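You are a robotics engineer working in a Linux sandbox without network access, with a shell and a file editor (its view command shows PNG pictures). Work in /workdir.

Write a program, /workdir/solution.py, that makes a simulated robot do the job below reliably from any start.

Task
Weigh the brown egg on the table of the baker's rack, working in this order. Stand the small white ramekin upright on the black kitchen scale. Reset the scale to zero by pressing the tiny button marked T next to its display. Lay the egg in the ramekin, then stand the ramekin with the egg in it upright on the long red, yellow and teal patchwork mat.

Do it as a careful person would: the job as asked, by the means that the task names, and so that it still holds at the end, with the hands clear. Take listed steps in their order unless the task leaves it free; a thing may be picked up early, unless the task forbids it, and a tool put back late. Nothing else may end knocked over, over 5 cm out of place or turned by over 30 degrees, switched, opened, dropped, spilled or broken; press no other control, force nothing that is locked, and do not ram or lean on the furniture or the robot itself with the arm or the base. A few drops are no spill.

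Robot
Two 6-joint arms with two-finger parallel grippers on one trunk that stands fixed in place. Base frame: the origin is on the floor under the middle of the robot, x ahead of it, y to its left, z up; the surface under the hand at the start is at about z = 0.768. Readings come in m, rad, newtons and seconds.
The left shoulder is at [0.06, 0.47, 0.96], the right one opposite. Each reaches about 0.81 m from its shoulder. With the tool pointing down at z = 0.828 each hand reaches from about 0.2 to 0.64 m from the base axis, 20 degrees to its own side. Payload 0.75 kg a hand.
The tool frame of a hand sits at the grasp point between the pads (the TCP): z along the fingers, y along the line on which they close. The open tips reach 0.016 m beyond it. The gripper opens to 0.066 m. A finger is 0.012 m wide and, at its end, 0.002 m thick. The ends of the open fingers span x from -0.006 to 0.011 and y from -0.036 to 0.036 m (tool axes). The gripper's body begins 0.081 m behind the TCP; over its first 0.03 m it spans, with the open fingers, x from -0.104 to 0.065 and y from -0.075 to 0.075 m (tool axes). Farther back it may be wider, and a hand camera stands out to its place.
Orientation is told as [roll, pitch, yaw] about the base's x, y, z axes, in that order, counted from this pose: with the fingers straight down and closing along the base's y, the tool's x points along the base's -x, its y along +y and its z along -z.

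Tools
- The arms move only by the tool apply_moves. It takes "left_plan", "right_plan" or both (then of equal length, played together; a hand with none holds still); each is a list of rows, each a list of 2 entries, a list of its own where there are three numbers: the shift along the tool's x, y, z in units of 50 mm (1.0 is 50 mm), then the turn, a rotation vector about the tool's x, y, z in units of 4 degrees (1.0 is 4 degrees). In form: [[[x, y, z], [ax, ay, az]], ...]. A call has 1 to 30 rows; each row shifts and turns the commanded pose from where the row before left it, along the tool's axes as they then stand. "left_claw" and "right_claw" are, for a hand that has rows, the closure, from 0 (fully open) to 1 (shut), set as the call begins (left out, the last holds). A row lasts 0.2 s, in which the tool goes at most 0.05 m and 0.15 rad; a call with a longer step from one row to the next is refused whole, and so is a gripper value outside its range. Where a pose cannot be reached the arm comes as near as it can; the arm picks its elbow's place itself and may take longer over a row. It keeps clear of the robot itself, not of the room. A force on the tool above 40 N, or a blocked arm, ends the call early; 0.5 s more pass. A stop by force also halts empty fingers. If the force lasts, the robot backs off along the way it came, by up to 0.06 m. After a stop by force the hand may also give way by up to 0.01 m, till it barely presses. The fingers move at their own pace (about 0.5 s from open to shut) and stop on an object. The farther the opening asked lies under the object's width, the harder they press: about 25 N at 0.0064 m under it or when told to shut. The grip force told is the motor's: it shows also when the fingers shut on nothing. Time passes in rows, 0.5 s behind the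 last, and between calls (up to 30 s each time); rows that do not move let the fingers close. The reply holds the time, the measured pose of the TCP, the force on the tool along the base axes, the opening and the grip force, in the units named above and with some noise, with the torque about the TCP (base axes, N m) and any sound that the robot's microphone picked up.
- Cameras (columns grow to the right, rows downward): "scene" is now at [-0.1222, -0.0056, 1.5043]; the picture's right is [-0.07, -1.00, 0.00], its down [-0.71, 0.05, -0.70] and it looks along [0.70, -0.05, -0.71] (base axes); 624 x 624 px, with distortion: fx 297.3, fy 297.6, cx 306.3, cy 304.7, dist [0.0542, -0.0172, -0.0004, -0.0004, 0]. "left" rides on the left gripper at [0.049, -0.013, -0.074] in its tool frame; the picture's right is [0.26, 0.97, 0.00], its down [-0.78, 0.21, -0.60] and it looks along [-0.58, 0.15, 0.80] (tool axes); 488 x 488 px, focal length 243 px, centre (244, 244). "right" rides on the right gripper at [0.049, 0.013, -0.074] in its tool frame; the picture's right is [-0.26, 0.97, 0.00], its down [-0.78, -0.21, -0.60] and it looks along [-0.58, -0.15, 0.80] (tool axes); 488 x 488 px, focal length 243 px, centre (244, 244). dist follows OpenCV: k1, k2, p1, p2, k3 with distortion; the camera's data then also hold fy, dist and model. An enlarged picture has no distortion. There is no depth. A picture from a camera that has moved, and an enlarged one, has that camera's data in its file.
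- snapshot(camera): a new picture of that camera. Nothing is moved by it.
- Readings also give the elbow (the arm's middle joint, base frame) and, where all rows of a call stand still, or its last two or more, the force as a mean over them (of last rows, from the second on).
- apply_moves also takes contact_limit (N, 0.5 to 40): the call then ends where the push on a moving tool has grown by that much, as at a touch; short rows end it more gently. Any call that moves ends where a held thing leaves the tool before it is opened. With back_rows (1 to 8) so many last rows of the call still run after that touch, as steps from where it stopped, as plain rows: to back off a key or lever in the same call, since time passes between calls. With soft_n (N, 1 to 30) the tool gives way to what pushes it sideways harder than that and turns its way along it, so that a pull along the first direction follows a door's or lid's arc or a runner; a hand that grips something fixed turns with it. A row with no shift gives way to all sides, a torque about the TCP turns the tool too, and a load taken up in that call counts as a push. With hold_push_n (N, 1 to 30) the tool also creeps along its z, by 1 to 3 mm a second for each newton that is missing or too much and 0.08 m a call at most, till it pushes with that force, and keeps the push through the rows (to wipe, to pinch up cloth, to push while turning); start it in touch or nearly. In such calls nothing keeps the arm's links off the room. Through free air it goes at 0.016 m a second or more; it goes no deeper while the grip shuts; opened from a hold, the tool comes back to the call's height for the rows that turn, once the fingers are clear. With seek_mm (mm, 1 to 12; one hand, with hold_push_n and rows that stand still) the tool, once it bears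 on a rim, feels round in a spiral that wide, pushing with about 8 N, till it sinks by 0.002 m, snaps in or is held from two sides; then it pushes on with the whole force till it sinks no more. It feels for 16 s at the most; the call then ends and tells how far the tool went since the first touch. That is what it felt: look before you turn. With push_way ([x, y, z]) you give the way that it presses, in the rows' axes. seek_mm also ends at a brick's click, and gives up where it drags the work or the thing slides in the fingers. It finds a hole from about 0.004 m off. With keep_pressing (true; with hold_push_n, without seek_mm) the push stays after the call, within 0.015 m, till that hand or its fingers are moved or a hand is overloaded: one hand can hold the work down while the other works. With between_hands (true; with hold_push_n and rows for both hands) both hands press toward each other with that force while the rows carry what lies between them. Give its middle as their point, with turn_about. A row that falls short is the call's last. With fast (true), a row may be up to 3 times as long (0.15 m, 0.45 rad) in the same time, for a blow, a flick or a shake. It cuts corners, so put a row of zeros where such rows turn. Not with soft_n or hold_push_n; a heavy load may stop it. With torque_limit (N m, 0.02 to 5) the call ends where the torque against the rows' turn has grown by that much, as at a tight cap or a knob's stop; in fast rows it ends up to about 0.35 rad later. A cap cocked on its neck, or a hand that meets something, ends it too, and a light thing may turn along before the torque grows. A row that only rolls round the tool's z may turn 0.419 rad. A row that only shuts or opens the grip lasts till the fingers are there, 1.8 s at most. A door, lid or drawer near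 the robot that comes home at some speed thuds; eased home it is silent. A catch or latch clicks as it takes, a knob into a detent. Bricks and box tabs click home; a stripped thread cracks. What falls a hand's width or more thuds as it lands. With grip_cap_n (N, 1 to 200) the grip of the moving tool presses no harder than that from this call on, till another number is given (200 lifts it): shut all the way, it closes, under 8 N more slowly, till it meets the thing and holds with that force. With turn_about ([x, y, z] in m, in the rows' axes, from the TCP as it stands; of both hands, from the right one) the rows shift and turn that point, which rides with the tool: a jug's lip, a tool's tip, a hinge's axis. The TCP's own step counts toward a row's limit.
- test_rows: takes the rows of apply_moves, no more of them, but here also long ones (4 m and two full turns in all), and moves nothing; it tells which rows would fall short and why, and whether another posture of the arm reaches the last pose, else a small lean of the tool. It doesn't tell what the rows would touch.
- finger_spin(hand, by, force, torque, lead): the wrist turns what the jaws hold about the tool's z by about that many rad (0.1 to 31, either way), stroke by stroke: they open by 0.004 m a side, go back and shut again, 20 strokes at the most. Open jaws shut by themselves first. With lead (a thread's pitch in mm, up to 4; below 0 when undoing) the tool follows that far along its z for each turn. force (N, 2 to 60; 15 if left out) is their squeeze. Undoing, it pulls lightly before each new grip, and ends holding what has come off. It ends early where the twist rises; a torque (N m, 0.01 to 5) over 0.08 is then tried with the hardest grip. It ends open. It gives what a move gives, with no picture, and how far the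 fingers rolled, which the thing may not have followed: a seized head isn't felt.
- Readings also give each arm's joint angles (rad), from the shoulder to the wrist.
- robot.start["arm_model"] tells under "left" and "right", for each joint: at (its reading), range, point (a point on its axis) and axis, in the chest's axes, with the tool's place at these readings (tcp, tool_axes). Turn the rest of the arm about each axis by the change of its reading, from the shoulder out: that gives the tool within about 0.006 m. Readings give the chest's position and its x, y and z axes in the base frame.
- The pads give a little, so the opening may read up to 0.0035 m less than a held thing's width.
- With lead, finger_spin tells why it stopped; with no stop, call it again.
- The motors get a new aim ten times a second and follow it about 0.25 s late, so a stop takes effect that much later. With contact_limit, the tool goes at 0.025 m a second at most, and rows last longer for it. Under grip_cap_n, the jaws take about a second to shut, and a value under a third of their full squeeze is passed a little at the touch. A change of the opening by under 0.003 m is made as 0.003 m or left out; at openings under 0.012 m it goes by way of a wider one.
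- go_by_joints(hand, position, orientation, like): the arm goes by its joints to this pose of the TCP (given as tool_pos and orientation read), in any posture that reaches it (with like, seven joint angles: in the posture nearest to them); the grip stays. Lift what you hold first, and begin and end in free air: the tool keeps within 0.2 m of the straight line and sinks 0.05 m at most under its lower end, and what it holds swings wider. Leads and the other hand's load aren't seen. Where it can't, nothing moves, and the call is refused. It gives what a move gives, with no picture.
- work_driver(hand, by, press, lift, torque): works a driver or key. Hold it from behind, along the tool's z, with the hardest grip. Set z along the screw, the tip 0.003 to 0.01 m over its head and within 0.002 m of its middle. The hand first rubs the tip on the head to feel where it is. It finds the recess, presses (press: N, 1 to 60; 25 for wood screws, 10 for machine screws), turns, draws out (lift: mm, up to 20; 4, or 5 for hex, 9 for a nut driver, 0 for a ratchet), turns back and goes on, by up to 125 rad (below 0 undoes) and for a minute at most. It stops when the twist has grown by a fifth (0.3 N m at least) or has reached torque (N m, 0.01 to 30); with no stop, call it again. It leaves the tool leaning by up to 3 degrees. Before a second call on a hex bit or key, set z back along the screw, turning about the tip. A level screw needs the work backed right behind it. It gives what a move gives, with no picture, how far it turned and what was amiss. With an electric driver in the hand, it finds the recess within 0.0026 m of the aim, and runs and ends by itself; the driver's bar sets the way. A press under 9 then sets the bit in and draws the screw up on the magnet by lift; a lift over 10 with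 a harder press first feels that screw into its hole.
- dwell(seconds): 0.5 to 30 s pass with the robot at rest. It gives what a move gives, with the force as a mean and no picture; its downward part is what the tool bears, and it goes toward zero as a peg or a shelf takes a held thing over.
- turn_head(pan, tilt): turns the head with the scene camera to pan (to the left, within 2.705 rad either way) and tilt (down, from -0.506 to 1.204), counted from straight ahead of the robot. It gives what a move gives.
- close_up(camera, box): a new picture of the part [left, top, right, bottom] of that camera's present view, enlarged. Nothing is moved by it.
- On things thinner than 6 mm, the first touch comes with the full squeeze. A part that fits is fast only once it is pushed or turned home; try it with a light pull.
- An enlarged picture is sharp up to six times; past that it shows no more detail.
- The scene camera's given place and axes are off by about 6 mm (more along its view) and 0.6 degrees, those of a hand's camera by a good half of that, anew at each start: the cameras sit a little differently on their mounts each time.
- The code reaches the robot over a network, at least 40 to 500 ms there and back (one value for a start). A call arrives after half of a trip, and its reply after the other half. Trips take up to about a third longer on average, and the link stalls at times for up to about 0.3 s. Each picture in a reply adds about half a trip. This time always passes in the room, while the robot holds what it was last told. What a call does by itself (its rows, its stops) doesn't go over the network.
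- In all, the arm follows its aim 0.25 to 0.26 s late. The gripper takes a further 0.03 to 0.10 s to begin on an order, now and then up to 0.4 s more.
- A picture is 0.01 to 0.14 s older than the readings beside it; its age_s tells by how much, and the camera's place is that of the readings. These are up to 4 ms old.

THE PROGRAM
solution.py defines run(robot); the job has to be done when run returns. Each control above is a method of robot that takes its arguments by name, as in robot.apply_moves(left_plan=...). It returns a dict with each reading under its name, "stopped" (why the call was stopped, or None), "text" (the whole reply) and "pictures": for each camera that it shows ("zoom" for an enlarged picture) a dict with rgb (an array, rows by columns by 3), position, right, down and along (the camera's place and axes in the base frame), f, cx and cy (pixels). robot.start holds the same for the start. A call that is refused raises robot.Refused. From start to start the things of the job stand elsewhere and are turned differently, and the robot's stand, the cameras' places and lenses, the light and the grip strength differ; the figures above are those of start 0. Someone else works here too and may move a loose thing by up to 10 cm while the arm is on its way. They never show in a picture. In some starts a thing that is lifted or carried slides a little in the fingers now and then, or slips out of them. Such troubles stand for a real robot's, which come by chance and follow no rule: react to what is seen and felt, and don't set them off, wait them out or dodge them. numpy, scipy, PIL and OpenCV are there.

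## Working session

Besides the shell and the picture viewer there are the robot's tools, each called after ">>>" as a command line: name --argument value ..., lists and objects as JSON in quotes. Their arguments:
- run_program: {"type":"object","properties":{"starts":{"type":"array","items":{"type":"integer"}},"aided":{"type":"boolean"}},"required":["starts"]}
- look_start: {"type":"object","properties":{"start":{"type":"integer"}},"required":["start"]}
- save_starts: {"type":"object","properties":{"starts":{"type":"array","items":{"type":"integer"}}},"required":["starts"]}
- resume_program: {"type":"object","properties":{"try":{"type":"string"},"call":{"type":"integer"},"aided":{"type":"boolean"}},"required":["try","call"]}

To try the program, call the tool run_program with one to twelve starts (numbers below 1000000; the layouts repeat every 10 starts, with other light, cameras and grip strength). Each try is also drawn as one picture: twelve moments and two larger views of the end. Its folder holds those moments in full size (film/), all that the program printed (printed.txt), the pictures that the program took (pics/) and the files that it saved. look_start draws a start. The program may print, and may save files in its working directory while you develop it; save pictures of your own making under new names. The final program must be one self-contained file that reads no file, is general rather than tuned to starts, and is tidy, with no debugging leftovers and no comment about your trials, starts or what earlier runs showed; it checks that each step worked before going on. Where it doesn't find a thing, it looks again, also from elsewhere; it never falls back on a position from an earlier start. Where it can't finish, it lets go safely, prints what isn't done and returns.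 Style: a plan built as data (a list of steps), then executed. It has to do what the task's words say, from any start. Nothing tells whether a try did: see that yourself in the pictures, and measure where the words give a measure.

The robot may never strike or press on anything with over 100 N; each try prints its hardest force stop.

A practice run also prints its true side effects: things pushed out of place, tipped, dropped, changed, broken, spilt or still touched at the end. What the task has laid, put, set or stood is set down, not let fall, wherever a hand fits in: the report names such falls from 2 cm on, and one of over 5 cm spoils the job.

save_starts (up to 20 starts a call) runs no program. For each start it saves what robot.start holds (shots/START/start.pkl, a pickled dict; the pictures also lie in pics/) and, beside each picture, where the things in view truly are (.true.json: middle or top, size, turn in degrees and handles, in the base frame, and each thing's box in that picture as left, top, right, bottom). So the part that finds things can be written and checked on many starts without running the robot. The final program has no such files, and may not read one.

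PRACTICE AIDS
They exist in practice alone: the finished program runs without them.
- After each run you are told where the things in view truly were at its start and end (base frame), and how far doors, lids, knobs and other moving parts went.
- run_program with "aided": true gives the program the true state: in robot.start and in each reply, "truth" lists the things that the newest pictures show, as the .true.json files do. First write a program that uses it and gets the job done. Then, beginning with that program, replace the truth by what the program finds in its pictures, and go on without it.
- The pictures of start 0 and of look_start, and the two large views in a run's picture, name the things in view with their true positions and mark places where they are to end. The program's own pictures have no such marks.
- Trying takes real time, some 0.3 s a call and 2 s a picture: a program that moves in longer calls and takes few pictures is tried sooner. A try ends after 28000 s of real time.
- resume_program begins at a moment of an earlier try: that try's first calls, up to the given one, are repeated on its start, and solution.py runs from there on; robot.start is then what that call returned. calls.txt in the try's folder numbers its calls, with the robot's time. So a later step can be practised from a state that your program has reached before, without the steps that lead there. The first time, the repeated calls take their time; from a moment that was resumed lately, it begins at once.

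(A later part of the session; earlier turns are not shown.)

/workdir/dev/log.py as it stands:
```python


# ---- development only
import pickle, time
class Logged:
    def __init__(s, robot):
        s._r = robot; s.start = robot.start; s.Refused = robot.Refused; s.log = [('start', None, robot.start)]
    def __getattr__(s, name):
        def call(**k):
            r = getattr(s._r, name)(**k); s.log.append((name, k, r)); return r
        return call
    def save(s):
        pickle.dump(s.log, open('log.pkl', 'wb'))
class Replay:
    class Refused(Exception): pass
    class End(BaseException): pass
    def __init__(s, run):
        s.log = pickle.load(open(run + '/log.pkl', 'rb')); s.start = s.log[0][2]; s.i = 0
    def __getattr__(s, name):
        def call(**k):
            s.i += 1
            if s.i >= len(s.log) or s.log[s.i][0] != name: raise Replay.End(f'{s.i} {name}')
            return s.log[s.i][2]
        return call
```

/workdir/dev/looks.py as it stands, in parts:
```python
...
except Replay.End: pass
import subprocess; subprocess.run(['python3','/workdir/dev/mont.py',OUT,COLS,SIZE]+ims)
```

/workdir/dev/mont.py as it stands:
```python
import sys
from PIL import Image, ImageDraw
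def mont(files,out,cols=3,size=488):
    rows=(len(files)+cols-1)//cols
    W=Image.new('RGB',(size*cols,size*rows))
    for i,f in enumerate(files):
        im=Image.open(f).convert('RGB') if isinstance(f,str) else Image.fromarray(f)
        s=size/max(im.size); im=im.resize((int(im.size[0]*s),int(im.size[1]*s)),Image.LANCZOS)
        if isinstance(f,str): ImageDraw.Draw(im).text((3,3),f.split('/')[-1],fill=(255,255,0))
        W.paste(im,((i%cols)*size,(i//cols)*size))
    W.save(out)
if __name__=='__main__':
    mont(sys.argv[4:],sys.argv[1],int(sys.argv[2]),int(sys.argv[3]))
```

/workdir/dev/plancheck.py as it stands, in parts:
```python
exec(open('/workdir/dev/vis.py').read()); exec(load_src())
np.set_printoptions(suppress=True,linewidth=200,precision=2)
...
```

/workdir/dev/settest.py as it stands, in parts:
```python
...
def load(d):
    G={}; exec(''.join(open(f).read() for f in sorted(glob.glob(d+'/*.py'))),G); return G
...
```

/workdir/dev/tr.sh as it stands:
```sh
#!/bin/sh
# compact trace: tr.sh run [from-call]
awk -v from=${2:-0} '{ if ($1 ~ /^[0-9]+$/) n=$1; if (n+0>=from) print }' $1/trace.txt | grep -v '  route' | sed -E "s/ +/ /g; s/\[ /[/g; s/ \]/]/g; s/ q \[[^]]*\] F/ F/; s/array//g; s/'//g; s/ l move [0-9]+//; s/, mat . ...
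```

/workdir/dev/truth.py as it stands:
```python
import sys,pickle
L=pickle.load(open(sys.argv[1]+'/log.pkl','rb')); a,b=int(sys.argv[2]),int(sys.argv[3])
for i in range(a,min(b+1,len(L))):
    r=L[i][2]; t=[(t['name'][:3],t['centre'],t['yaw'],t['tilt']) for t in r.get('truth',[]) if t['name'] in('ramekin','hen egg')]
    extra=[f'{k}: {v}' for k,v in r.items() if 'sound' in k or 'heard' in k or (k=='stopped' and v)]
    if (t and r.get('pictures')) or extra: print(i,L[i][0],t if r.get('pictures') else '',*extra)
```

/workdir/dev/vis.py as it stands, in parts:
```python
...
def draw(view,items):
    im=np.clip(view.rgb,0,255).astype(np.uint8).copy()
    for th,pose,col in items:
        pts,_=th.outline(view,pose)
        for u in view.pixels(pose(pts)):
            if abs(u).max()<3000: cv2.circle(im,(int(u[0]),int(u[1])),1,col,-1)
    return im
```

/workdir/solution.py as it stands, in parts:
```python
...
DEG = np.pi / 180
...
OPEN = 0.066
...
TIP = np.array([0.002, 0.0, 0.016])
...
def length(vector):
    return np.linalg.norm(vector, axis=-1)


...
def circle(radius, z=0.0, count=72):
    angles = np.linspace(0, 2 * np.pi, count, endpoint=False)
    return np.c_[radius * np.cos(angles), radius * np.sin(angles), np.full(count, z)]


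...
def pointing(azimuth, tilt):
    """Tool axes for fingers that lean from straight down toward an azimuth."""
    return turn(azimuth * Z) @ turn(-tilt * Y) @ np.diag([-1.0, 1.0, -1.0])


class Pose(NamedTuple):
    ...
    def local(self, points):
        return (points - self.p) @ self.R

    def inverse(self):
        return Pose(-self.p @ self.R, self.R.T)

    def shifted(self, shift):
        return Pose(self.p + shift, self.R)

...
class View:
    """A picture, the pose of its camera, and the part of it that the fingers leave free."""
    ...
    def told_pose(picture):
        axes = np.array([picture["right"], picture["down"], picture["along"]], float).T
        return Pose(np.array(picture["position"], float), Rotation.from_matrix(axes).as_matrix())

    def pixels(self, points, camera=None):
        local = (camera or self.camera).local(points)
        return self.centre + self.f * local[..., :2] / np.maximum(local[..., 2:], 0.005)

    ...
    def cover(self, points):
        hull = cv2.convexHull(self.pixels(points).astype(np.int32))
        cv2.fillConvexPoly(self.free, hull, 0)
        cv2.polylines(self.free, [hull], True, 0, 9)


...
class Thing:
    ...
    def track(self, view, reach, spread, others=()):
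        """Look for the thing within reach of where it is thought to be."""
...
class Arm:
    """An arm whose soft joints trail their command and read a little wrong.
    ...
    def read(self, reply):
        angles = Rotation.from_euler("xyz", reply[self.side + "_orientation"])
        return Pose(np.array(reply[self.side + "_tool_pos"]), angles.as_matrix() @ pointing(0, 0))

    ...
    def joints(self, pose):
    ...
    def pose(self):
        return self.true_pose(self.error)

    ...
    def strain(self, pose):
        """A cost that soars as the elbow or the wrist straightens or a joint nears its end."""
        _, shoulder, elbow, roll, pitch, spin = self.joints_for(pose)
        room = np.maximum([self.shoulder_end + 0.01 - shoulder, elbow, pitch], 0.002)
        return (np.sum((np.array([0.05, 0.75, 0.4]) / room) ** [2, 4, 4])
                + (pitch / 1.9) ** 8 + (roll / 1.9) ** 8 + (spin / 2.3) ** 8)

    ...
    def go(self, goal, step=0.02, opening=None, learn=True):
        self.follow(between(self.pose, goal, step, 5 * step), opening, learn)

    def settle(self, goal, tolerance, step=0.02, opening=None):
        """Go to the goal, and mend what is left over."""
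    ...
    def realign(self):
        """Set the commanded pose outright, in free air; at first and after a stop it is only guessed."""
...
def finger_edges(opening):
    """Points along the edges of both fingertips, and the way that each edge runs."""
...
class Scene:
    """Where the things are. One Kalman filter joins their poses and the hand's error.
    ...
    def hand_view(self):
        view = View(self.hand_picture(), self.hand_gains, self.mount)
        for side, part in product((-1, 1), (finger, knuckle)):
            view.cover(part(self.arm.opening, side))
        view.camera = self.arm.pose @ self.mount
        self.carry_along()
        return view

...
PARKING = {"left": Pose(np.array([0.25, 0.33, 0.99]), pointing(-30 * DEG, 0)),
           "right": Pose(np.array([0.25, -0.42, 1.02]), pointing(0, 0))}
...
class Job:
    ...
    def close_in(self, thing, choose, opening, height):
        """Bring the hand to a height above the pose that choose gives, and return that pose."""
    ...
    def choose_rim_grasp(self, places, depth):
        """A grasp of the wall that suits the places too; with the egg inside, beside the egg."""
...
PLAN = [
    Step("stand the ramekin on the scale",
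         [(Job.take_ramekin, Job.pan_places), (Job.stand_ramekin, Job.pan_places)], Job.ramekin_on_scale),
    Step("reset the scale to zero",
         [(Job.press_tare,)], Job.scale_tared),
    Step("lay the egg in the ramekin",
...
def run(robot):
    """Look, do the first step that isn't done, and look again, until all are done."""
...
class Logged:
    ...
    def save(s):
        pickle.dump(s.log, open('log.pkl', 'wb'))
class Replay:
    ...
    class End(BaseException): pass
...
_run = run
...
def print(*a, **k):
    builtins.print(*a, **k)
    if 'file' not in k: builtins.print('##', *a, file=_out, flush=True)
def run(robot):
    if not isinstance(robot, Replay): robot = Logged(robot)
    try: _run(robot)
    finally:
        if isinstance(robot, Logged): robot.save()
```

View /tmp/m.png

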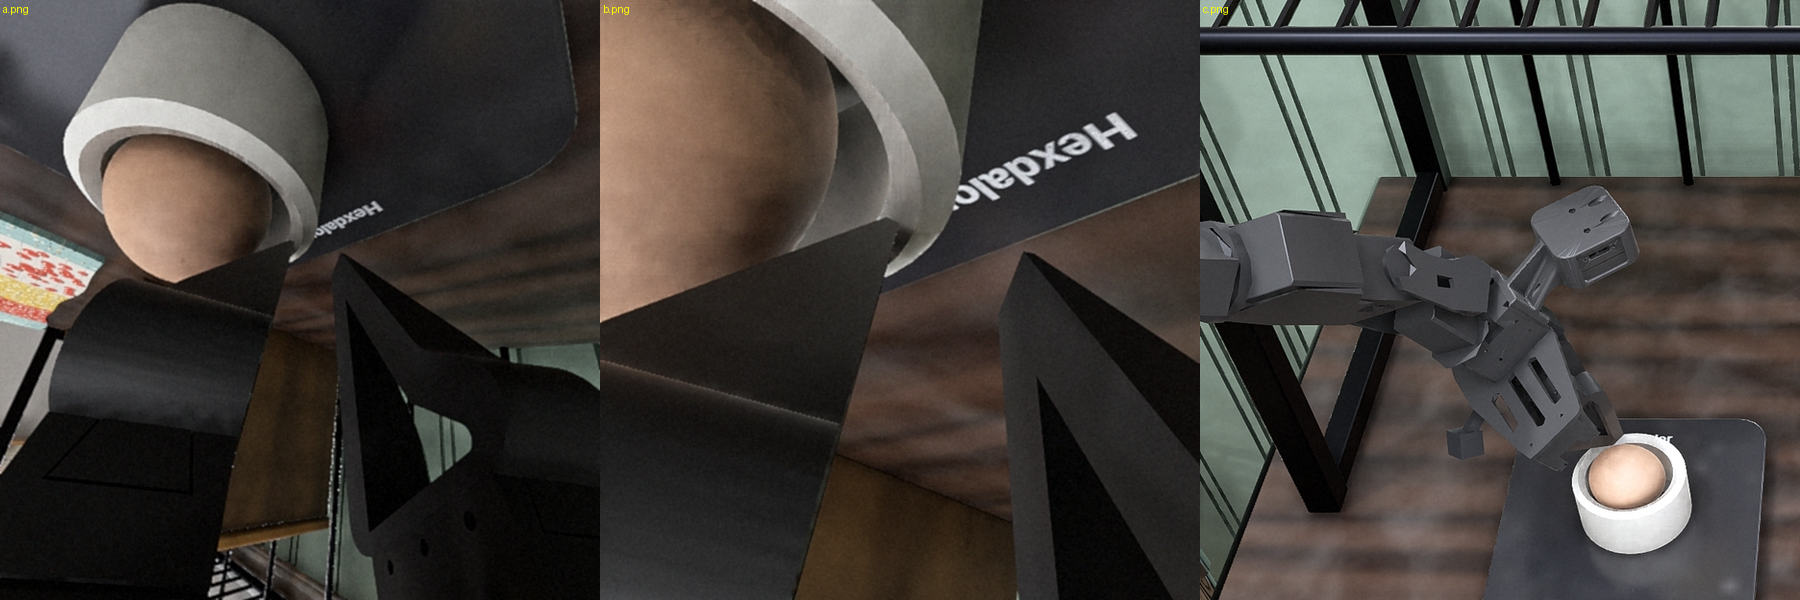

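```bash
cd /workdir && cat dev/vis.py | head -40; cat dev/replay.py; grep -n "class Replay" -A32 runs/018_start55/solution.py; ls runs/019_start55 runs/019_start55/pics; cat build.sh
```

```text
import pickle, json, sys, time, glob
from PIL import Image
sys.path.insert(0,'/workdir/dev')
from mont import mont
def load_src():
    return ''.join(open(f).read() for f in sorted(glob.glob('/workdir/src/*.py')))
def draw(view,items):
    im=np.clip(view.rgb,0,255).astype(np.uint8).copy()
    for th,pose,col in items:
        pts,_=th.outline(view,pose)
        for u in view.pixels(pose(pts)):
            if abs(u).max()<3000: cv2.circle(im,(int(u[0]),int(u[1])),1,col,-1)
    return im
import sys
exec(open('/workdir/solution.py').read().replace("open('trace.txt', 'w')","open('/tmp/trace.txt','w')"))
try: run(Replay(sys.argv[1]))
except Replay.End as e: print('end',e)
1538:class Replay:
1539-    class Refused(Exception): pass
1540-    class End(BaseException): pass
1541-    def __init__(s, run):
1542-        s.log = pickle.load(open(run + '/log.pkl', 'rb')); s.start = s.log[0][2]; s.i = 0
1543-    def __getattr__(s, name):
1544-        def call(**k):
1545-            s.i += 1
1546-            if s.i >= len(s.log) or s.log[s.i][0] != name: raise Replay.End(f'{s.i} {name}')
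1547-            return s.log[s.i][2]
1548-        return call
1549-np.set_printoptions(suppress=True, linewidth=200, precision=1)
1550-def _wrap(cls, name, after):
1551-    f = getattr(cls, name)
1552-    def g(self, *a, **k):
1553-        t0 = time.process_time()
1554-        r = f(self, *a, **k); after(self, r, time.process_time() - t0, *a, **k); return r
1555-    setattr(cls, name, g)
1556-def _n(robot): return robot.i if isinstance(robot, Replay) else len(robot.log) - 1
1557-_out = open('trace.txt', 'w')
1558-def say(*a): print(*a, file=_out, flush=True)
1559-def _follow(s, r, dt, path, *a, **k):
1560-    g = path[-1]
1561-    say(_n(s.robot), s.side[0], 'move', len(path), g.p * 1000, 'miss', (s.pose.p - g.p) * 1000, 'q', ((s.joints(s.reading) - s.joints_for(g)) * 1000).round(), 'F', s.reply[s.side + '_force'], 'w', s.opening, 't', s.reply['time'])
1562-_wrap(Arm, 'follow', _follow)
1563-_wrap(Arm, 'shut', lambda s, r, dt, *a: say(_n(s.robot), 'grip', s.squeeze, r, s.reply['left_finger_force']))
1564-def _show(t): return f"{t.name} {t.pose.p * 1000} y{t.pose.yaw / DEG:.0f} t{np.arccos(np.clip(t.pose.R[2, 2], -1, 1)) / DEG:.0f}" if t.pose else t.name + ' none'
1565-_wrap(Scene, 'look', lambda s, r, dt, *a: say(_n(s.robot), f'look {dt:.1f}s', [_show(t) for t in r], 'e', s.arm.error[:6] / DEG, s.arm.error[6:] * 1000, (s.grip.p * 1000, round(s.grip.local(TIP)[2] * 1000, 1)) if s.held else ''))
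1566-_wrap(Scene, 'survey', lambda s, r, dt, *a: say(_n(s.robot), f'survey {dt:.1f}s', [_show(t) for t in s.things + [s.mat, s.rack]]))
1567-_wrap(Scene, 'calibrate', lambda s, r, dt: say(_n(s.robot), 'calibrate', r, (s.mount.p - s.told_mount.p) * 1000))
1568-_wrap(Scene, 'display_reads_zero', lambda s, r, dt: say(_n(s.robot), 'zero?', r))
1569-_wrap(Scene, 'route', lambda s, r, dt, g, b: say(f'  route {dt:.1f}s top', round(max(p.p[2] for p in r), 3)))
1570-def _pose(s, r, dt, *a):
runs/019_start55:
a.png
b.png
c.png
calls.txt
film
film.png
pics
printed.txt
solution.py

runs/019_start55/pics:
101_left.json
101_left.png
102_zoom.json
102_zoom.png
103_zoom.json
103_zoom.png
#!/bin/sh
# usage: build.sh [dev run file]
cd /workdir
if [ -n "$1" ]; then cat src/*.py dev/log.py "$1" > solution.py; else cat src/*.py > solution.py; fi
python3 -m py_compile solution.py
```

```bash
cd /workdir && cat runs/019_start55/pics/101_left.json; cat > t.py <<'EOF'
import sys
exec(open('/workdir/dev/vis.py').read())
RUN='runs/018_start55'
exec(open(RUN+'/solution.py').read().replace("open('trace.txt', 'w')","open('/tmp/trace.txt','w')"))
import builtins; print=builtins.print
S={}
_shut=Arm.shut
_sc=Scene.__init__
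def sc(s,*a): _sc(s,*a); S['s']=s
Scene.__init__=sc
def sh(s):
    if s.robot.i==80: raise Replay.End()
    return _shut(s)
Arm.shut=sh
try: run(Replay(RUN))
except Replay.End: pass
s=S['s']; arm=s.arm
def pic(f):
    j=json.load(open(f+'.json')); j['rgb']=np.array(Image.open(f+'.png').convert('RGB')); return j
p=pic('runs/019_start55/pics/101_left')
print(p.keys())
v=View(p,s.hand_gains,s.mount)
for side, part in product((-1, 1), (finger, knuckle)): v.cover(part(arm.opening, side))
v.camera=arm.pose@s.mount
si=s.ramekin.track(v,0.02,np.r_[[.02]*3,.04,.04,.04],[s.egg])
print(si.support,si.pose.p,s.ramekin.pose.p,si.pose.lean/DEG)
def rel(ram,hand):
    for side in (-1,1):
        for x in (-.003,.007):
            q=ram.local(hand(np.array([x,side*arm.opening/2,.016])))
            print(' side',side,'x',x,'r %.1f z %.1f'%(length(q[:2])*1000,q[2]*1000))
print('now');rel(si.pose,arm.pose)
print('believed');rel(s.ramekin.pose,arm.pose)
z=pic('runs/019_start55/pics/102_zoom')
vz=View(z,s.hand_gains,arm.pose@s.mount@(View.told_pose(p).inverse()@View.told_pose(z)))
im=draw(vz,[(s.ramekin,si.pose,(0,255,0))])
for u in vz.pixels(arm.pose(finger_edges(arm.opening)[0])): cv2.circle(im,(int(u[0]),int(u[1])),1,(255,0,0),-1)
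Image.fromarray(im).resize((976,976)).save('/tmp/m.png')
EOF
python3 t.py | tail -14
```

```text
{"position": [0.4251, 0.2347, 0.8799], "right": [0.67, 0.7307, -0.1307], "down": [0.3582, -0.164, 0.9191], "along": [0.6502, -0.6627, -0.3717], "f": 243.3, "cx": 244.0, "cy": 244.0, "age_s": 0.026}Next: lay the egg in the ramekin
Next: stand the ramekin with the egg on the mat
dict_keys(['position', 'right', 'down', 'along', 'f', 'cx', 'cy', 'age_s', 'rgb'])
0.8860397623767307 [0.5 0.2 0.8] [0.5 0.2 0.8] 0.15064511495536087
now
 side -1 x -0.003 r 27.6 z 39.6
 side -1 x 0.007 r 26.1 z 34.4
 side 1 x -0.003 r 43.4 z 39.7
 side 1 x 0.007 r 42.5 z 34.6
believed
 side -1 x -0.003 r 29.3 z 39.7
 side -1 x 0.007 r 27.0 z 34.5
 side 1 x -0.003 r 44.7 z 39.9
 side 1 x 0.007 r 43.3 z 34.7
```

View /tmp/m.png

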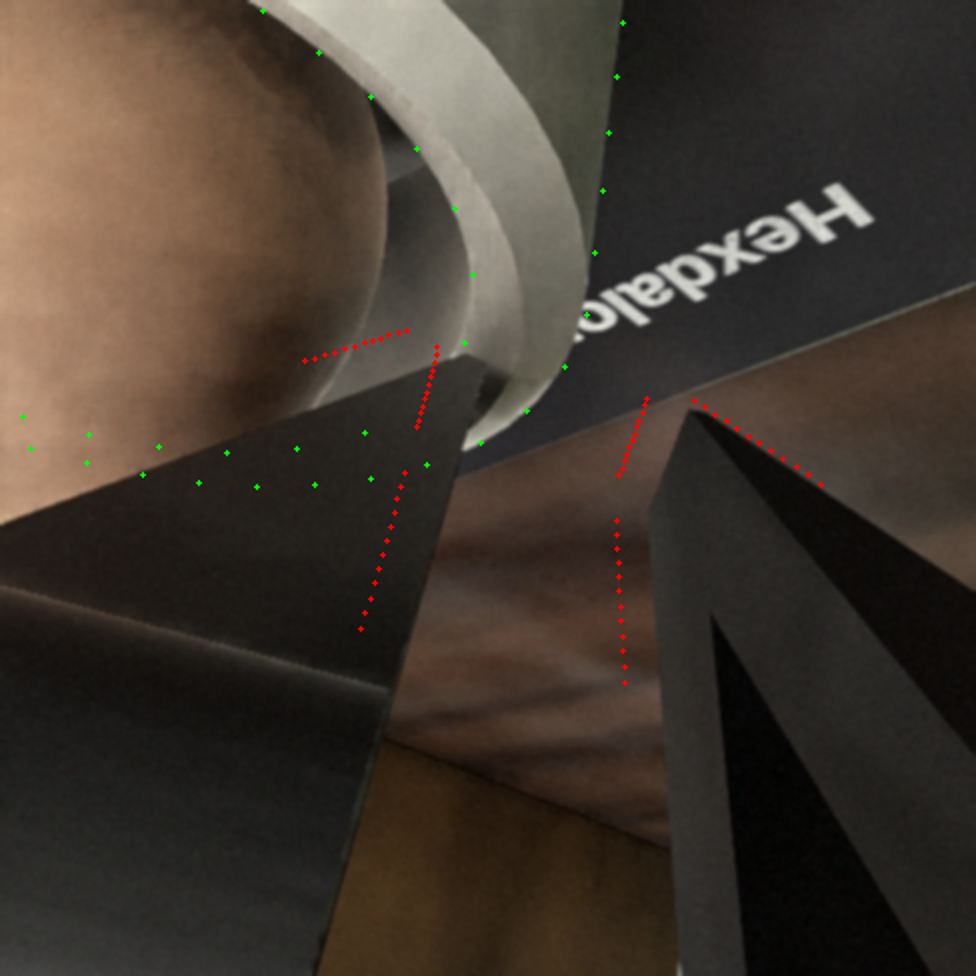

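```bash
cd /workdir && grep -H calibrate runs/01[348]_*/trace.txt; cat > t.py <<'EOF'
import sys
exec(open('/workdir/dev/vis.py').read())
ims=[]
for RUN in sys.argv[1:]:
    exec(open(RUN+'/solution.py').read().replace("open('trace.txt', 'w')","open('/tmp/trace.txt','w')"))
    import builtins; print=builtins.print
    _cal=Scene.calibrate; _hp=Scene.hand_picture
    def hp(s,box=None):
        s._p=_hp(s,box); return s._p
    def cal(s):
        r=_cal(s)
        v=View(s._p,s.hand_gains,s.mount)
        im=np.clip(v.rgb*1.3,0,255).astype(np.uint8).copy()
        for u in v.pixels(finger_edges(OPEN)[0]): cv2.circle(im,(int(u[0]),int(u[1])),1,(255,0,0) if r else (255,0,255),-1)
        for u in v.pixels(finger_edges(OPEN)[0],s.told_mount): cv2.circle(im,(int(u[0]),int(u[1])),1,(0,0,255),-1)
        f=f'/tmp/c_{RUN[5:]}_{len(ims)}.png'; Image.fromarray(im).save(f); ims.append(f)
        if r or s.robot.i>8: raise Replay.End()
        return r
    Scene.calibrate=cal; Scene.hand_picture=hp
    try: run(Replay(RUN))
    except Replay.End: pass
import subprocess; subprocess.run(['python3','/workdir/dev/mont.py','/tmp/m.png','3','600']+ims)
EOF
python3 t.py runs/018_start55 runs/018_start50 runs/018_start53
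```

```text
runs/013_start41/trace.txt:4 calibrate True [ 2.2 -1.9 -2.1]
runs/013_start43/trace.txt:4 calibrate True [ 1.2 -5.9 -7.5]
runs/013_start45/trace.txt:4 calibrate True [-4.5 -3.   1.1]
runs/013_start46/trace.txt:4 calibrate True [-3.2  2.7  1.3]
runs/013_start49/trace.txt:4 calibrate True [-4.4 -2.7  8.8]
runs/014_start42/trace.txt:4 calibrate True [-0.9 -0.5 -1.9]
runs/014_start45/trace.txt:4 calibrate True [-4.5 -3.   1.1]
runs/014_start46/trace.txt:4 calibrate True [-3.2  2.7  1.3]
runs/014_start47/trace.txt:4 calibrate True [ 0.1 -4.   1.7]
runs/014_start48/trace.txt:4 calibrate True [-1.3 -1.7  3.4]
runs/018_start50/trace.txt:4 calibrate True [-0.6 -1.6  6.5]
runs/018_start53/trace.txt:4 calibrate True [-2.  -0.5  2.5]
runs/018_start54/trace.txt:4 calibrate True [-2.1  3.3 -1.2]
runs/018_start55/trace.txt:4 calibrate False [0. 0. 0.]
runs/018_start55/trace.txt:6 calibrate False [0. 0. 0.]
runs/018_start55/trace.txt:8 calibrate False [0. 0. 0.]
runs/018_start56/trace.txt:4 calibrate True [-3.6  0.5  1.3]
runs/018_start59/trace.txt:4 calibrate True [-4.6  2.2  1.5]
Next: stand the ramekin on the scale
Next: reset the scale to zero
Next: lay the egg in the ramekin
Next: stand the ramekin with the egg on the mat
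Trouble: the ramekin isn't in the fingers
Next: stand the ramekin with the egg on the mat
Trouble: the fingers have too little of the rim
Next: stand the ramekin with the egg on the mat
Trouble: the ramekin isn't in the fingers
Next: stand the ramekin with the egg on the mat
Trouble: the ramekin isn't in the fingers
Next: stand the ramekin with the egg on the mat
Trouble: the fingers have too little of the rim
Next: stand the ramekin with the egg on the mat
Trouble: the ramekin isn't in the fingers
Next: stand the ramekin with the egg on the mat
Trouble: the fingers have too little of the rim
Next: stand the ramekin with the egg on the mat
Trouble: the ramekin isn't in the fingers
Next: stand the ramekin with the egg on the mat
Trouble: the ramekin isn't in the fingers
Next: stand the ramekin with the egg on the mat
Trouble: the ramekin isn't in the fingers
Not done: stand the ramekin with the egg on the mat
```

View /tmp/m.png

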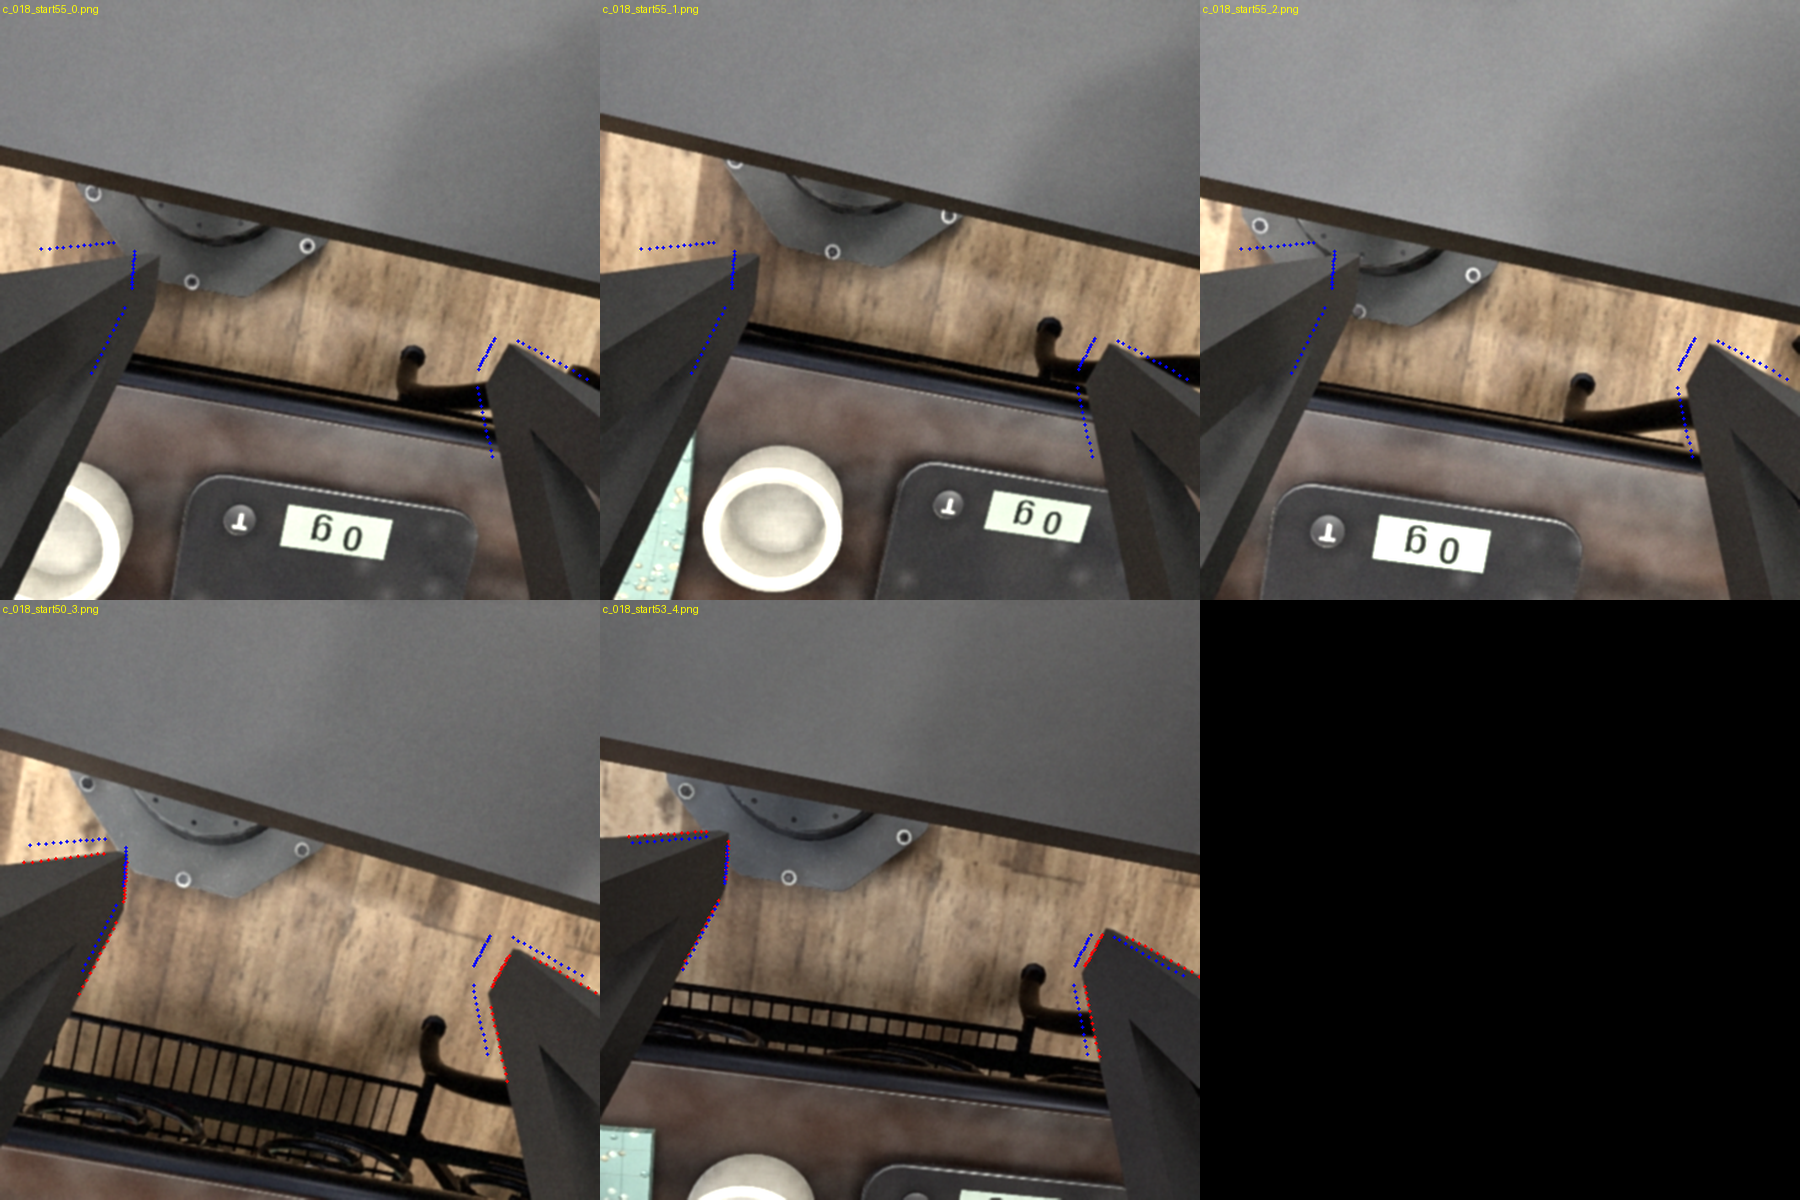

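```bash
cd /workdir && cat src/[1-5]*.py > solution.py && cat >> solution.py <<'EOF'
from PIL import Image
def run(robot):
    job = Job(robot); arm = job.arm
    job.spare.go(PARKING["right"], 0.035)
    arm.realign()
    for i, (x, y, z, az, tilt) in enumerate([(0.2, 0.15, 0.99, -45, -10), (0.13, 0.15, 0.95, -75, -15), (0.08, 0.13, 0.93, -90, -15), (0.08, 0.15, 0.9, -90, -5), (0.14, 0.15, 0.9, -90, -15)]):
        pose = Pose(np.array([x, y, z]), pointing(az * DEG, tilt * DEG))
        try:
            arm.go(pose, 0.035, OPEN)
        except Exception as e:
            print(e)
        print(i, arm.pose.p.round(3), arm.strain(pose), arm.joints(arm.reading).round(2), arm.reply["time"])
        Image.fromarray(robot.snapshot(camera="left")["pictures"]["left"]["rgb"]).save(f"v{i}.png")
    Image.fromarray(robot.snapshot(camera="scene")["pictures"]["scene"]["rgb"]).save(f"v9.png")
EOF
```

```text
(no output)
```

>>> run_program --starts '[55]' --aided true

```text
start 55: the program ran to its end; ended at 16 s after 13 calls; force stops 0; side effects: none; picture: runs/020_start55/film.png
truly, at the start (base frame, m): ramekin middle [0.358, 0.011, 0.787], turned -65.0 degrees; kitchen scale pan top [0.438, 0.16, 0.788], turned -90.0 degrees; kitchen scale tare button middle [0.334, 0.105, 0.789], slid to -0.0 (shut 0.0, open 0.002); hen egg middle [0.6, 0.011, 0.791], turned -33.0 degrees; quilted table mat middle [0.381, -0.283, 0.773], its own corners [[0.452, -0.524, 0.773], [0.451, -0.048, 0.773], [0.313, -0.042, 0.773], [0.314, -0.519, 0.773]], 100% lying open; kitchen scale middle [0.42, 0.16, 0.779], turned -90.0 degrees; bread box door middle [0.514, -0.265, 0.882], turned to -0.0 degrees (shut 0.0, open 92.0); blue canning jar middle [0.565,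 -0.3, 1.181], turned 90.0 degrees; bread box middle [0.639, -0.265, 0.884], turned -90.0 degrees; mug middle [0.702, 0.185, 1.172], turned -165.0 degrees; mug middle [0.702, -0.145, 1.172], turned 165.0 degrees; mug middle [0.701, 0.02, 1.172], turned 180.0 degrees; mug middle [0.704, -0.311, 1.172], turned 150.0 degrees
truly, at the end (base frame, m): ramekin middle [0.358, 0.011, 0.787], turned -65.0 degrees; kitchen scale pan top [0.438, 0.16, 0.788], turned -90.0 degrees; hen egg middle [0.6, 0.011, 0.791], turned -33.0 degrees; quilted table mat middle [0.381, -0.283, 0.773], its own corners [[0.452, -0.524, 0.773], [0.451, -0.048, 0.773], [0.313, -0.042, 0.773], [0.314, -0.519, 0.773]], 100% lying open; kitchen scale middle [0.42, 0.16, 0.779], turned -90.0 degrees; bread box door middle [0.514, -0.265, 0.882], turned to -0.0 degrees (shut 0.0, open 92.0); blue canning jar middle [0.565, -0.3, 1.181], turned 90.0 degrees
truly, parts that move: kitchen scale tare button slides from 0 (shut) to 2 (open) mm: -0 at the start, -0 to -0 on the way, -0 at the end; bread box door turns from 0 (shut) to 92 (open) degrees: -0 at the start, -0 to -0 on the way, -0 at the end
0 [0.201 0.149 0.991] 0.23212986802432228 [-1.12  0.3   1.49 -0.06  1.51 -0.33] 7.3
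1 [0.131 0.15  0.948] 0.18277684519577148 [-1.35  0.34  1.6  -0.01  1.47 -0.03] 9.7
2 [0.08  0.13  0.928] 0.15653684794246298 [-1.52  0.4   1.59  0.01  1.42  0.04] 11.7
3 [0.079 0.149 0.901] 0.05954352374399521 [-1.52  0.27  1.85  0.01  1.11  0.05] 13.7
4 [0.14  0.151 0.899] 0.10079637412018687 [-1.36  0.41  1.69  0.05  1.31  0.19] 15.7
```

```bash
cd /workdir && python3 dev/mont.py /tmp/m.png 3 500 runs/020_start55/v*.png
```

```text
(no output)
```

View /tmp/m.png

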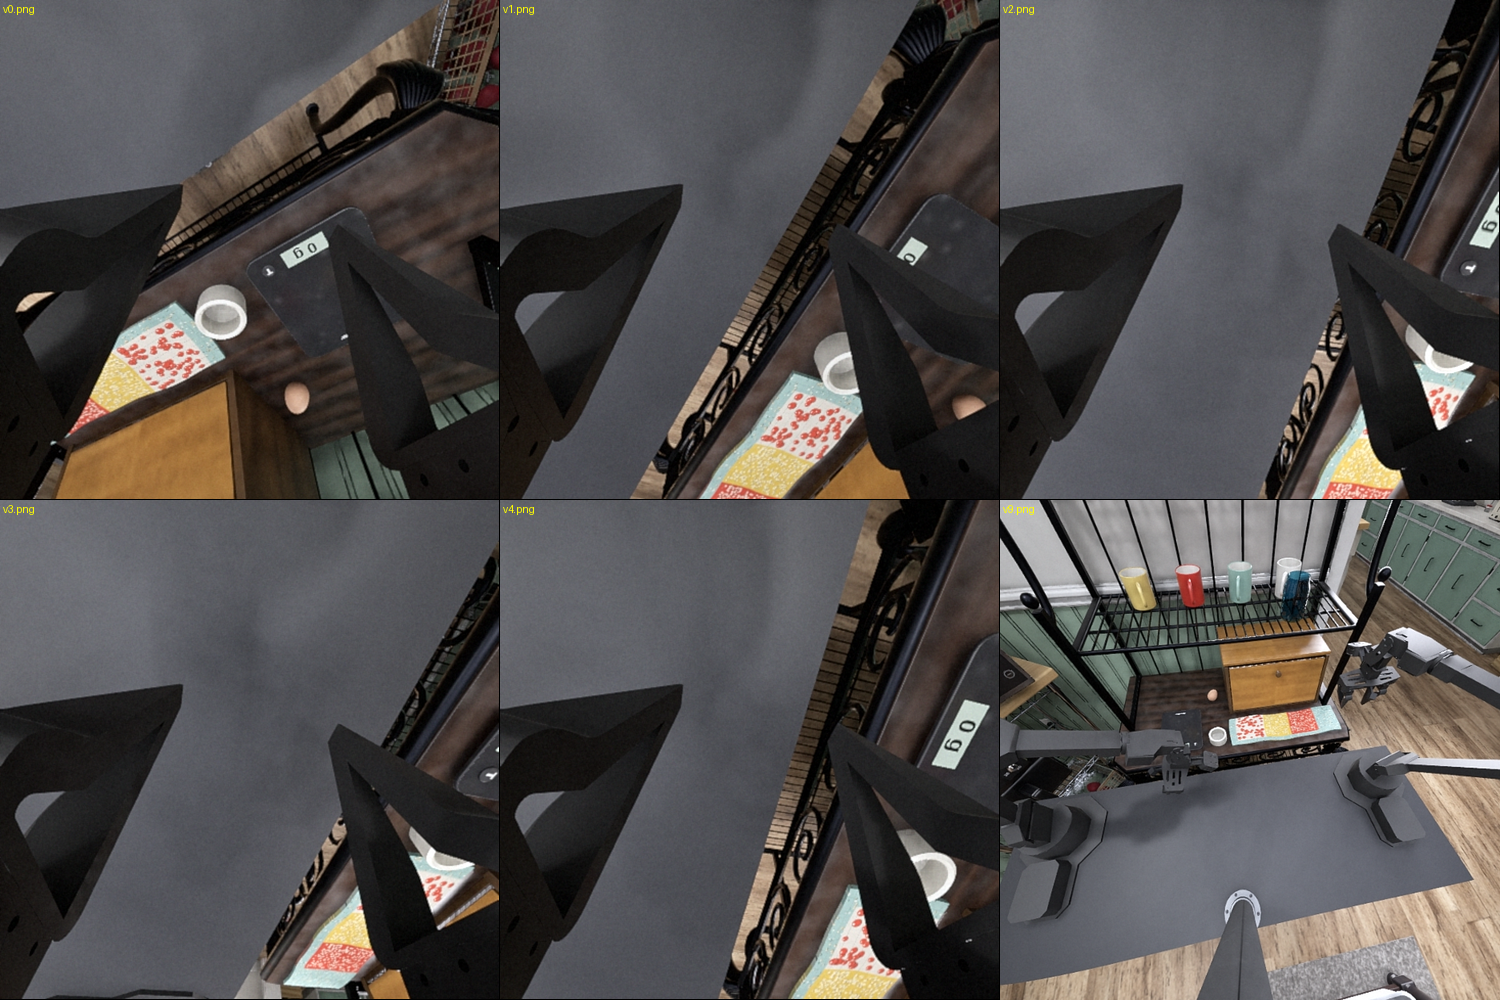

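```bash
cd /workdir && for r in runs/013_start41 runs/013_start43 runs/013_start49 runs/014_* runs/018_start5[03469]; do echo == $r; dev/tr.sh $r 0 260 | awk '/stand the ramekin with the egg/{f=1} f' | grep -B1 -A2 "grip 200" | grep -v '^--' | sed -E 's/ e \[.*\] \(\(/ ((/' | cut -c1-130; done 2>&1 | head -120
```

```text
== runs/013_start41
== runs/013_start43
== runs/013_start49
== runs/014_start42
== runs/014_start45
== runs/014_start46
== runs/014_start47
== runs/014_start48
== runs/018_start50
75 [560.1 237. 829.3] miss [2.2 -1.6 9.8] F [-3.0, 1.3, 4.8] w 0.0163
76 grip 200 0.0 19.2
77 [563.3 234.2 839.4] miss [0.8 -0.3 -0.1] F [10.7, -7.2, -0.6] w 0.0152
78 [563.3 234.2 869.4] miss [-0.7 0.8 -1.8] F [6.7, -3.6, -0.6] w 0.0152
89 [571.7 288. 829.3] miss [2.5 -0.5 4.6] F [10.0, -2.7, 1.6] w 0.0163
90 grip 200 0.0067 28.1
91 [574.4 287.3 847.8] miss [-1. 0.2 -2.5] F [8.9, -2.0, -2.2] w 0.0067
92 look 0.0s [ramekin [553.1 267.4 799.1] y36 t0] (([20.5, -29.4, 40.8]), np.float64(30.5))
== runs/018_start53
76 [512.8 236.8 829.3] miss [0. 0.9 1.5] F [-1.7, 0.8, -1.6] w 0.0162
77 grip 200 0.009 33.1
78 [513. 237. 845.2] miss [-0.7 0.8 -1.2] F [-2.0, 0.8, -3.3] w 0.009
79 look 0.0s [ramekin [506.1 207.7 800.6] y18 t2] (([14.2, -30.3, 40.7]), np.float64(28.0))
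== runs/018_start54
72 [554.7 169.2 828.9] miss [1.1 -0.8 1.8] F [1.7, -1.5, -1.5] w 0.0158
73 grip 200 0.0068 33.0
74 [555.8 168.5 844.7] miss [-0.5 1. -1.9] F [-6.4, 5.3, -4.2] w 0.0068
75 look 0.0s [ramekin [554.9 199.7 800.] y26 t1] (([16.2, 29.6, 40.6]), np.float64(28.8))
== runs/018_start56
103 [493.9 207.8 828.3] miss [-0.9 1.2 -0.7] F [-2.8, 2.7, -3.4] w 0.0162
104 grip 200 0.0066 20.7
105 [492.8 208.8 841.6] miss [-1.2 1.5 1.1] F [-6.0, 4.1, -2.1] w 0.0066
106 look 0.0s [ramekin [498. 181.5 802.3] y30 t0] (([20.3, -29.5, 34.1]), np.float64(25.3))
== runs/018_start59
92 [552. 212.1 828.3] miss [0.7 -0.6 3.1] F [3.1, -0.7, -0.1] w 0.0161
93 grip 200 0.01 33.2
94 [552.7 211.4 845.6] miss [-0.3 0.3 -2.] F [-5.4, 2.0, -1.5] w 0.01
95 look 0.0s [ramekin [529.4 192.4 799.3] y19 t1] (([22.1, -30.4, 38.3]), np.float64(29.9))
```

```bash
cd /workdir && for r in runs/013_start41 runs/013_start43 runs/013_start49 runs/014_*; do echo == $r; grep -E "grip |## " $r/trace.txt | tail -5 | cut -c1-100;  dev/tr.sh $r 0 260 | grep -B1 -A2 -E "grip (200|None)" | grep -v '^--' | sed -E 's/ e \[.*\] \(\(/ ((/' | cut -c1-130 | tail -4; done 2>&1 | head -100; dev/tr.sh runs/018_start50 66 170 | head -16; python3 dev/truth.py runs/018_start50 66 100
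```

```text
== runs/013_start41
## Next: lay the egg in the ramekin
49 grip (0, 10) 0.0416 8.0
## Next: stand the ramekin with the egg on the mat
76 grip (0, 200) 0.0096 29.4
## All steps are done.
== runs/013_start43
## Next: lay the egg in the ramekin
## Trouble: the egg isn't where it was
## Next: lay the egg in the ramekin
## Trouble: the egg isn't where it was
## All steps are done.
== runs/013_start49
53 grip (0, 10) 0.0558 9.4
69 grip (0, 10) 0.041 9.2
## Next: stand the ramekin with the egg on the mat
91 grip (0, 200) 0.009 32.6
## All steps are done.
== runs/014_start42
## Next: lay the egg in the ramekin
50 grip (0, 10) 0.0419 9.9
## Next: stand the ramekin with the egg on the mat
74 grip (0, 200) 0.0083 20.6
## All steps are done.
== runs/014_start45
## Trouble: the fingers have too little of the rim
84 grip (0, 200) 0.0065 20.6
## Next: stand the ramekin with the egg on the mat
100 grip (0, 200) 0.0065 21.2
## All steps are done.
== runs/014_start46
## Next: stand the ramekin with the egg on the mat
138 grip (0, 200) 0.0097 20.5
## Trouble: the left arm stopped: stopped in row 11 (left hand): the held thing left the tool; the c
143 grip (0, 200) 0.0 16.4
## All steps are done.
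== runs/014_start47
## Next: lay the egg in the ramekin
50 grip (0, 10) 0.0421 8.0
## Next: stand the ramekin with the egg on the mat
73 grip (0, 200) 0.0093 32.4
## All steps are done.
== runs/014_start48
## Next: lay the egg in the ramekin
53 grip (0, 10) 0.0415 8.8
## Next: stand the ramekin with the egg on the mat
82 grip (0, 200) 0.01 30.3
## All steps are done.
66 zero? False
## Next: stand the ramekin with the egg on the mat
 choose 1.5s az 27 tilt 25 q [-0.58, 0.88, 1.19, 0.49, 0.91, -1.32]
67 [541.1 228.4 899.7] miss [-0.5 1.8 -0.4] F [-9.2, 7.3, -4.4] w 0.0659
68 look 0.1s [ramekin [547.9 267. 788.] y36 t0] e [0.1 0.2 0.6 -0.2 -0.3 -0.9] [7.6 1.4 1.6] 
 choose 1.8s az 27 tilt 25 q [-0.58, 0.88, 1.18, 0.49, 0.91, -1.32]
69 [560.1 237.3 861.4] miss [-0.3 -0.4 0.5] F [-1.6, 0.8, -2.8] w 0.0163
70 look 0.1s [ramekin [547.9 266.8 788.] y36 t0] e [0.1 0.1 0.6 -0.3 -0.3 -1.] [7.7 1.4 1.7] 
71 [560.1 237. 844.3] miss [1. -0.1 1.] F [1.3, -0.7, -1.3] w 0.0163
72 [560.1 237. 844.3] miss [1. 0.3 1.3] F [-8.2, 6.0, -2.7] w 0.0163
73 [560.1 237. 844.3] miss [0.5 -0.5 1.5] F [-2.0, 0.8, -0.8] w 0.0163
74 [560.1 237. 844.3] miss [-0.2 -0.3 -0.8] F [0.7, -0.5, -1.6] w 0.0163
75 [560.1 237. 829.3] miss [2.2 -1.6 9.8] F [-3.0, 1.3, 4.8] w 0.0163
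76 grip 200 0.0 19.2
77 [563.3 234.2 839.4] miss [0.8 -0.3 -0.1] F [10.7, -7.2, -0.6] w 0.0152
78 [563.3 234.2 869.4] miss [-0.7 0.8 -1.8] F [6.7, -3.6, -0.6] w 0.0152
66 close_up [('ram', [0.541, 0.265, 0.805], 34.0, 0), ('hen', [0.542, 0.265, 0.819], -12.0, 45)]
68 snapshot [('ram', [0.541, 0.265, 0.805], 34.0, 0), ('hen', [0.542, 0.265, 0.819], -12.0, 45)]
70 snapshot [('ram', [0.541, 0.265, 0.805], 34.0, 0), ('hen', [0.542, 0.265, 0.819], -12.0, 45)]
81 close_up [('ram', [0.545, 0.26, 0.805], 34.0, 0), ('hen', [0.546, 0.26, 0.819], -13.0, 43)]
82 close_up [('ram', [0.545, 0.26, 0.805], 34.0, 0), ('hen', [0.546, 0.26, 0.819], -13.0, 43)]
83 close_up [('ram', [0.545, 0.26, 0.805], 34.0, 0), ('hen', [0.546, 0.26, 0.819], -13.0, 43)]
85 snapshot [('ram', [0.545, 0.26, 0.805], 34.0, 0), ('hen', [0.546, 0.26, 0.819], -13.0, 43)]
87 snapshot [('ram', [0.545, 0.26, 0.805], 34.0, 0), ('hen', [0.546, 0.26, 0.819], -13.0, 43)]
92 snapshot [('ram', [0.547, 0.265, 0.817], 25.0, 0), ('hen', [0.548, 0.265, 0.83], -23.0, 44)]
94 snapshot [('ram', [0.474, -0.015, 0.809], 35.0, 0), ('hen', [0.475, -0.014, 0.822], -14.0, 44)]
100 close_up [('ram', [0.474, -0.02, 0.793], 38.0, 0), ('hen', [0.475, -0.019, 0.806], -10.0, 44)]
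```

```bash
cd /workdir && cat dev/log.py; cat > dev/hybrid.py <<'EOF'
class Hybrid(Logged):
    """Answers the first calls from a log, the rest from the live robot."""
    def __init__(s, robot, run, upto):
        Logged.__init__(s, robot)
        s.old = pickle.load(open('/workdir/' + run + '/log.pkl', 'rb')); s.upto = upto
        s.start = s.old[0][2]; s.log = [s.old[0]]
    def __getattr__(s, name):
        live = Logged.__getattr__(s, name)
        def call(**k):
            i = len(s.log)
            if i > s.upto: return live(**k)
            assert s.old[i][0] == name, (i, name, s.old[i][0])
            s.log.append(s.old[i]); return s.old[i][2]
        return call
EOF
```

```text
# ---- development only
import pickle, time
class Logged:
    def __init__(s, robot):
        s._r = robot; s.start = robot.start; s.Refused = robot.Refused; s.log = [('start', None, robot.start)]
    def __getattr__(s, name):
        def call(**k):
            r = getattr(s._r, name)(**k); s.log.append((name, k, r)); return r
        return call
    def save(s):
        pickle.dump(s.log, open('log.pkl', 'wb'))
class Replay:
    class Refused(Exception): pass
    class End(BaseException): pass
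    def __init__(s, run):
        s.log = pickle.load(open(run + '/log.pkl', 'rb')); s.start = s.log[0][2]; s.i = 0
    def __getattr__(s, name):
        def call(**k):
            s.i += 1
            if s.i >= len(s.log) or s.log[s.i][0] != name: raise Replay.End(f'{s.i} {name}')
            return s.log[s.i][2]
        return call
```

```bash
cd /workdir && cat > dev/probe.py <<'EOF'
from PIL import Image
_k = [0]
def probe(job, tag=''):
    s, arm, robot = job.scene, job.arm, job.scene.robot
    v = s.hand_view()
    si = s.ramekin.track(v, 0.02, np.r_[[.02] * 3, .04, .04, .04], [s.egg])
    out = []
    if si:
        side = min((-1, 1), key=lambda side: length(si.pose.local(arm.pose(TIP + side * 0.01 * Y))[:2]))
        for x in (0.007, -0.003):
            q = si.pose.local(arm.pose(np.array([x, side * arm.opening / 2, .016])))
            out.append('r %.1f z %.1f' % (length(q[:2]) * 1000, q[2] * 1000))
        out.append('lean %.1f' % (si.pose.lean / DEG))
    z = robot.close_up(camera='left', box=[150, 130, 330, 310])
    t = [(t['centre'], t['yaw'], t['tilt']) for t in z.get('truth', []) if t['name'] in ('ramekin', 'hen egg')]
    vz = View(z['pictures']['zoom'], s.hand_gains, s.mount)
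    im = np.clip(vz.rgb * 1.3, 0, 255).astype(np.uint8).copy()
    for u in vz.pixels(finger_edges(arm.opening)[0][::3]): cv2.circle(im, (int(u[0]), int(u[1])), 1, (255, 0, 0), -1)
    Image.fromarray(im).save(f'p{_k[0]:02d}.png')
    builtins.print(_k[0], tag, *out, 'w', arm.opening, 'F', arm.reply['left_force'], t); _k[0] += 1
class Done(BaseException): pass
def hybrid(run_, upto):
    def run(robot):
        robot = Hybrid(robot, run_, upto)
        try: _run(robot)
        except Done: pass
        finally: robot.save()
    return run
EOF
cat runs/018_start50/solution.py dev/hybrid.py dev/probe.py > solution.py; cat >> solution.py <<'EOF'
_take = Job.take_ramekin
def take_ramekin(self, places):
    arm, scene, ramekin = self.arm, self.scene, self.ramekin
    if not scene.nested: return _take(self, places)
    depth, opening, tolerance = (0.009, 0.016, 0.001)
    grasp = self.close_in(ramekin, lambda: self.choose_rim_grasp(places(self), depth), opening, 0.032)
    arm.settle(grasp.shifted((depth + 0.006) * Z), tolerance, 0.004)
    probe(self, 'above')
    for h in (12, 9, 6, 3, 0):
        arm.go(grasp.shifted(h / 1000 * Z), 0.003, learn=False)
        probe(self, h)
    raise Done()
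PLAN[3].actions[0] = (take_ramekin, Job.mat_places)
run = hybrid('runs/018_start50', 74)
EOF
```

```text
(no output)
```

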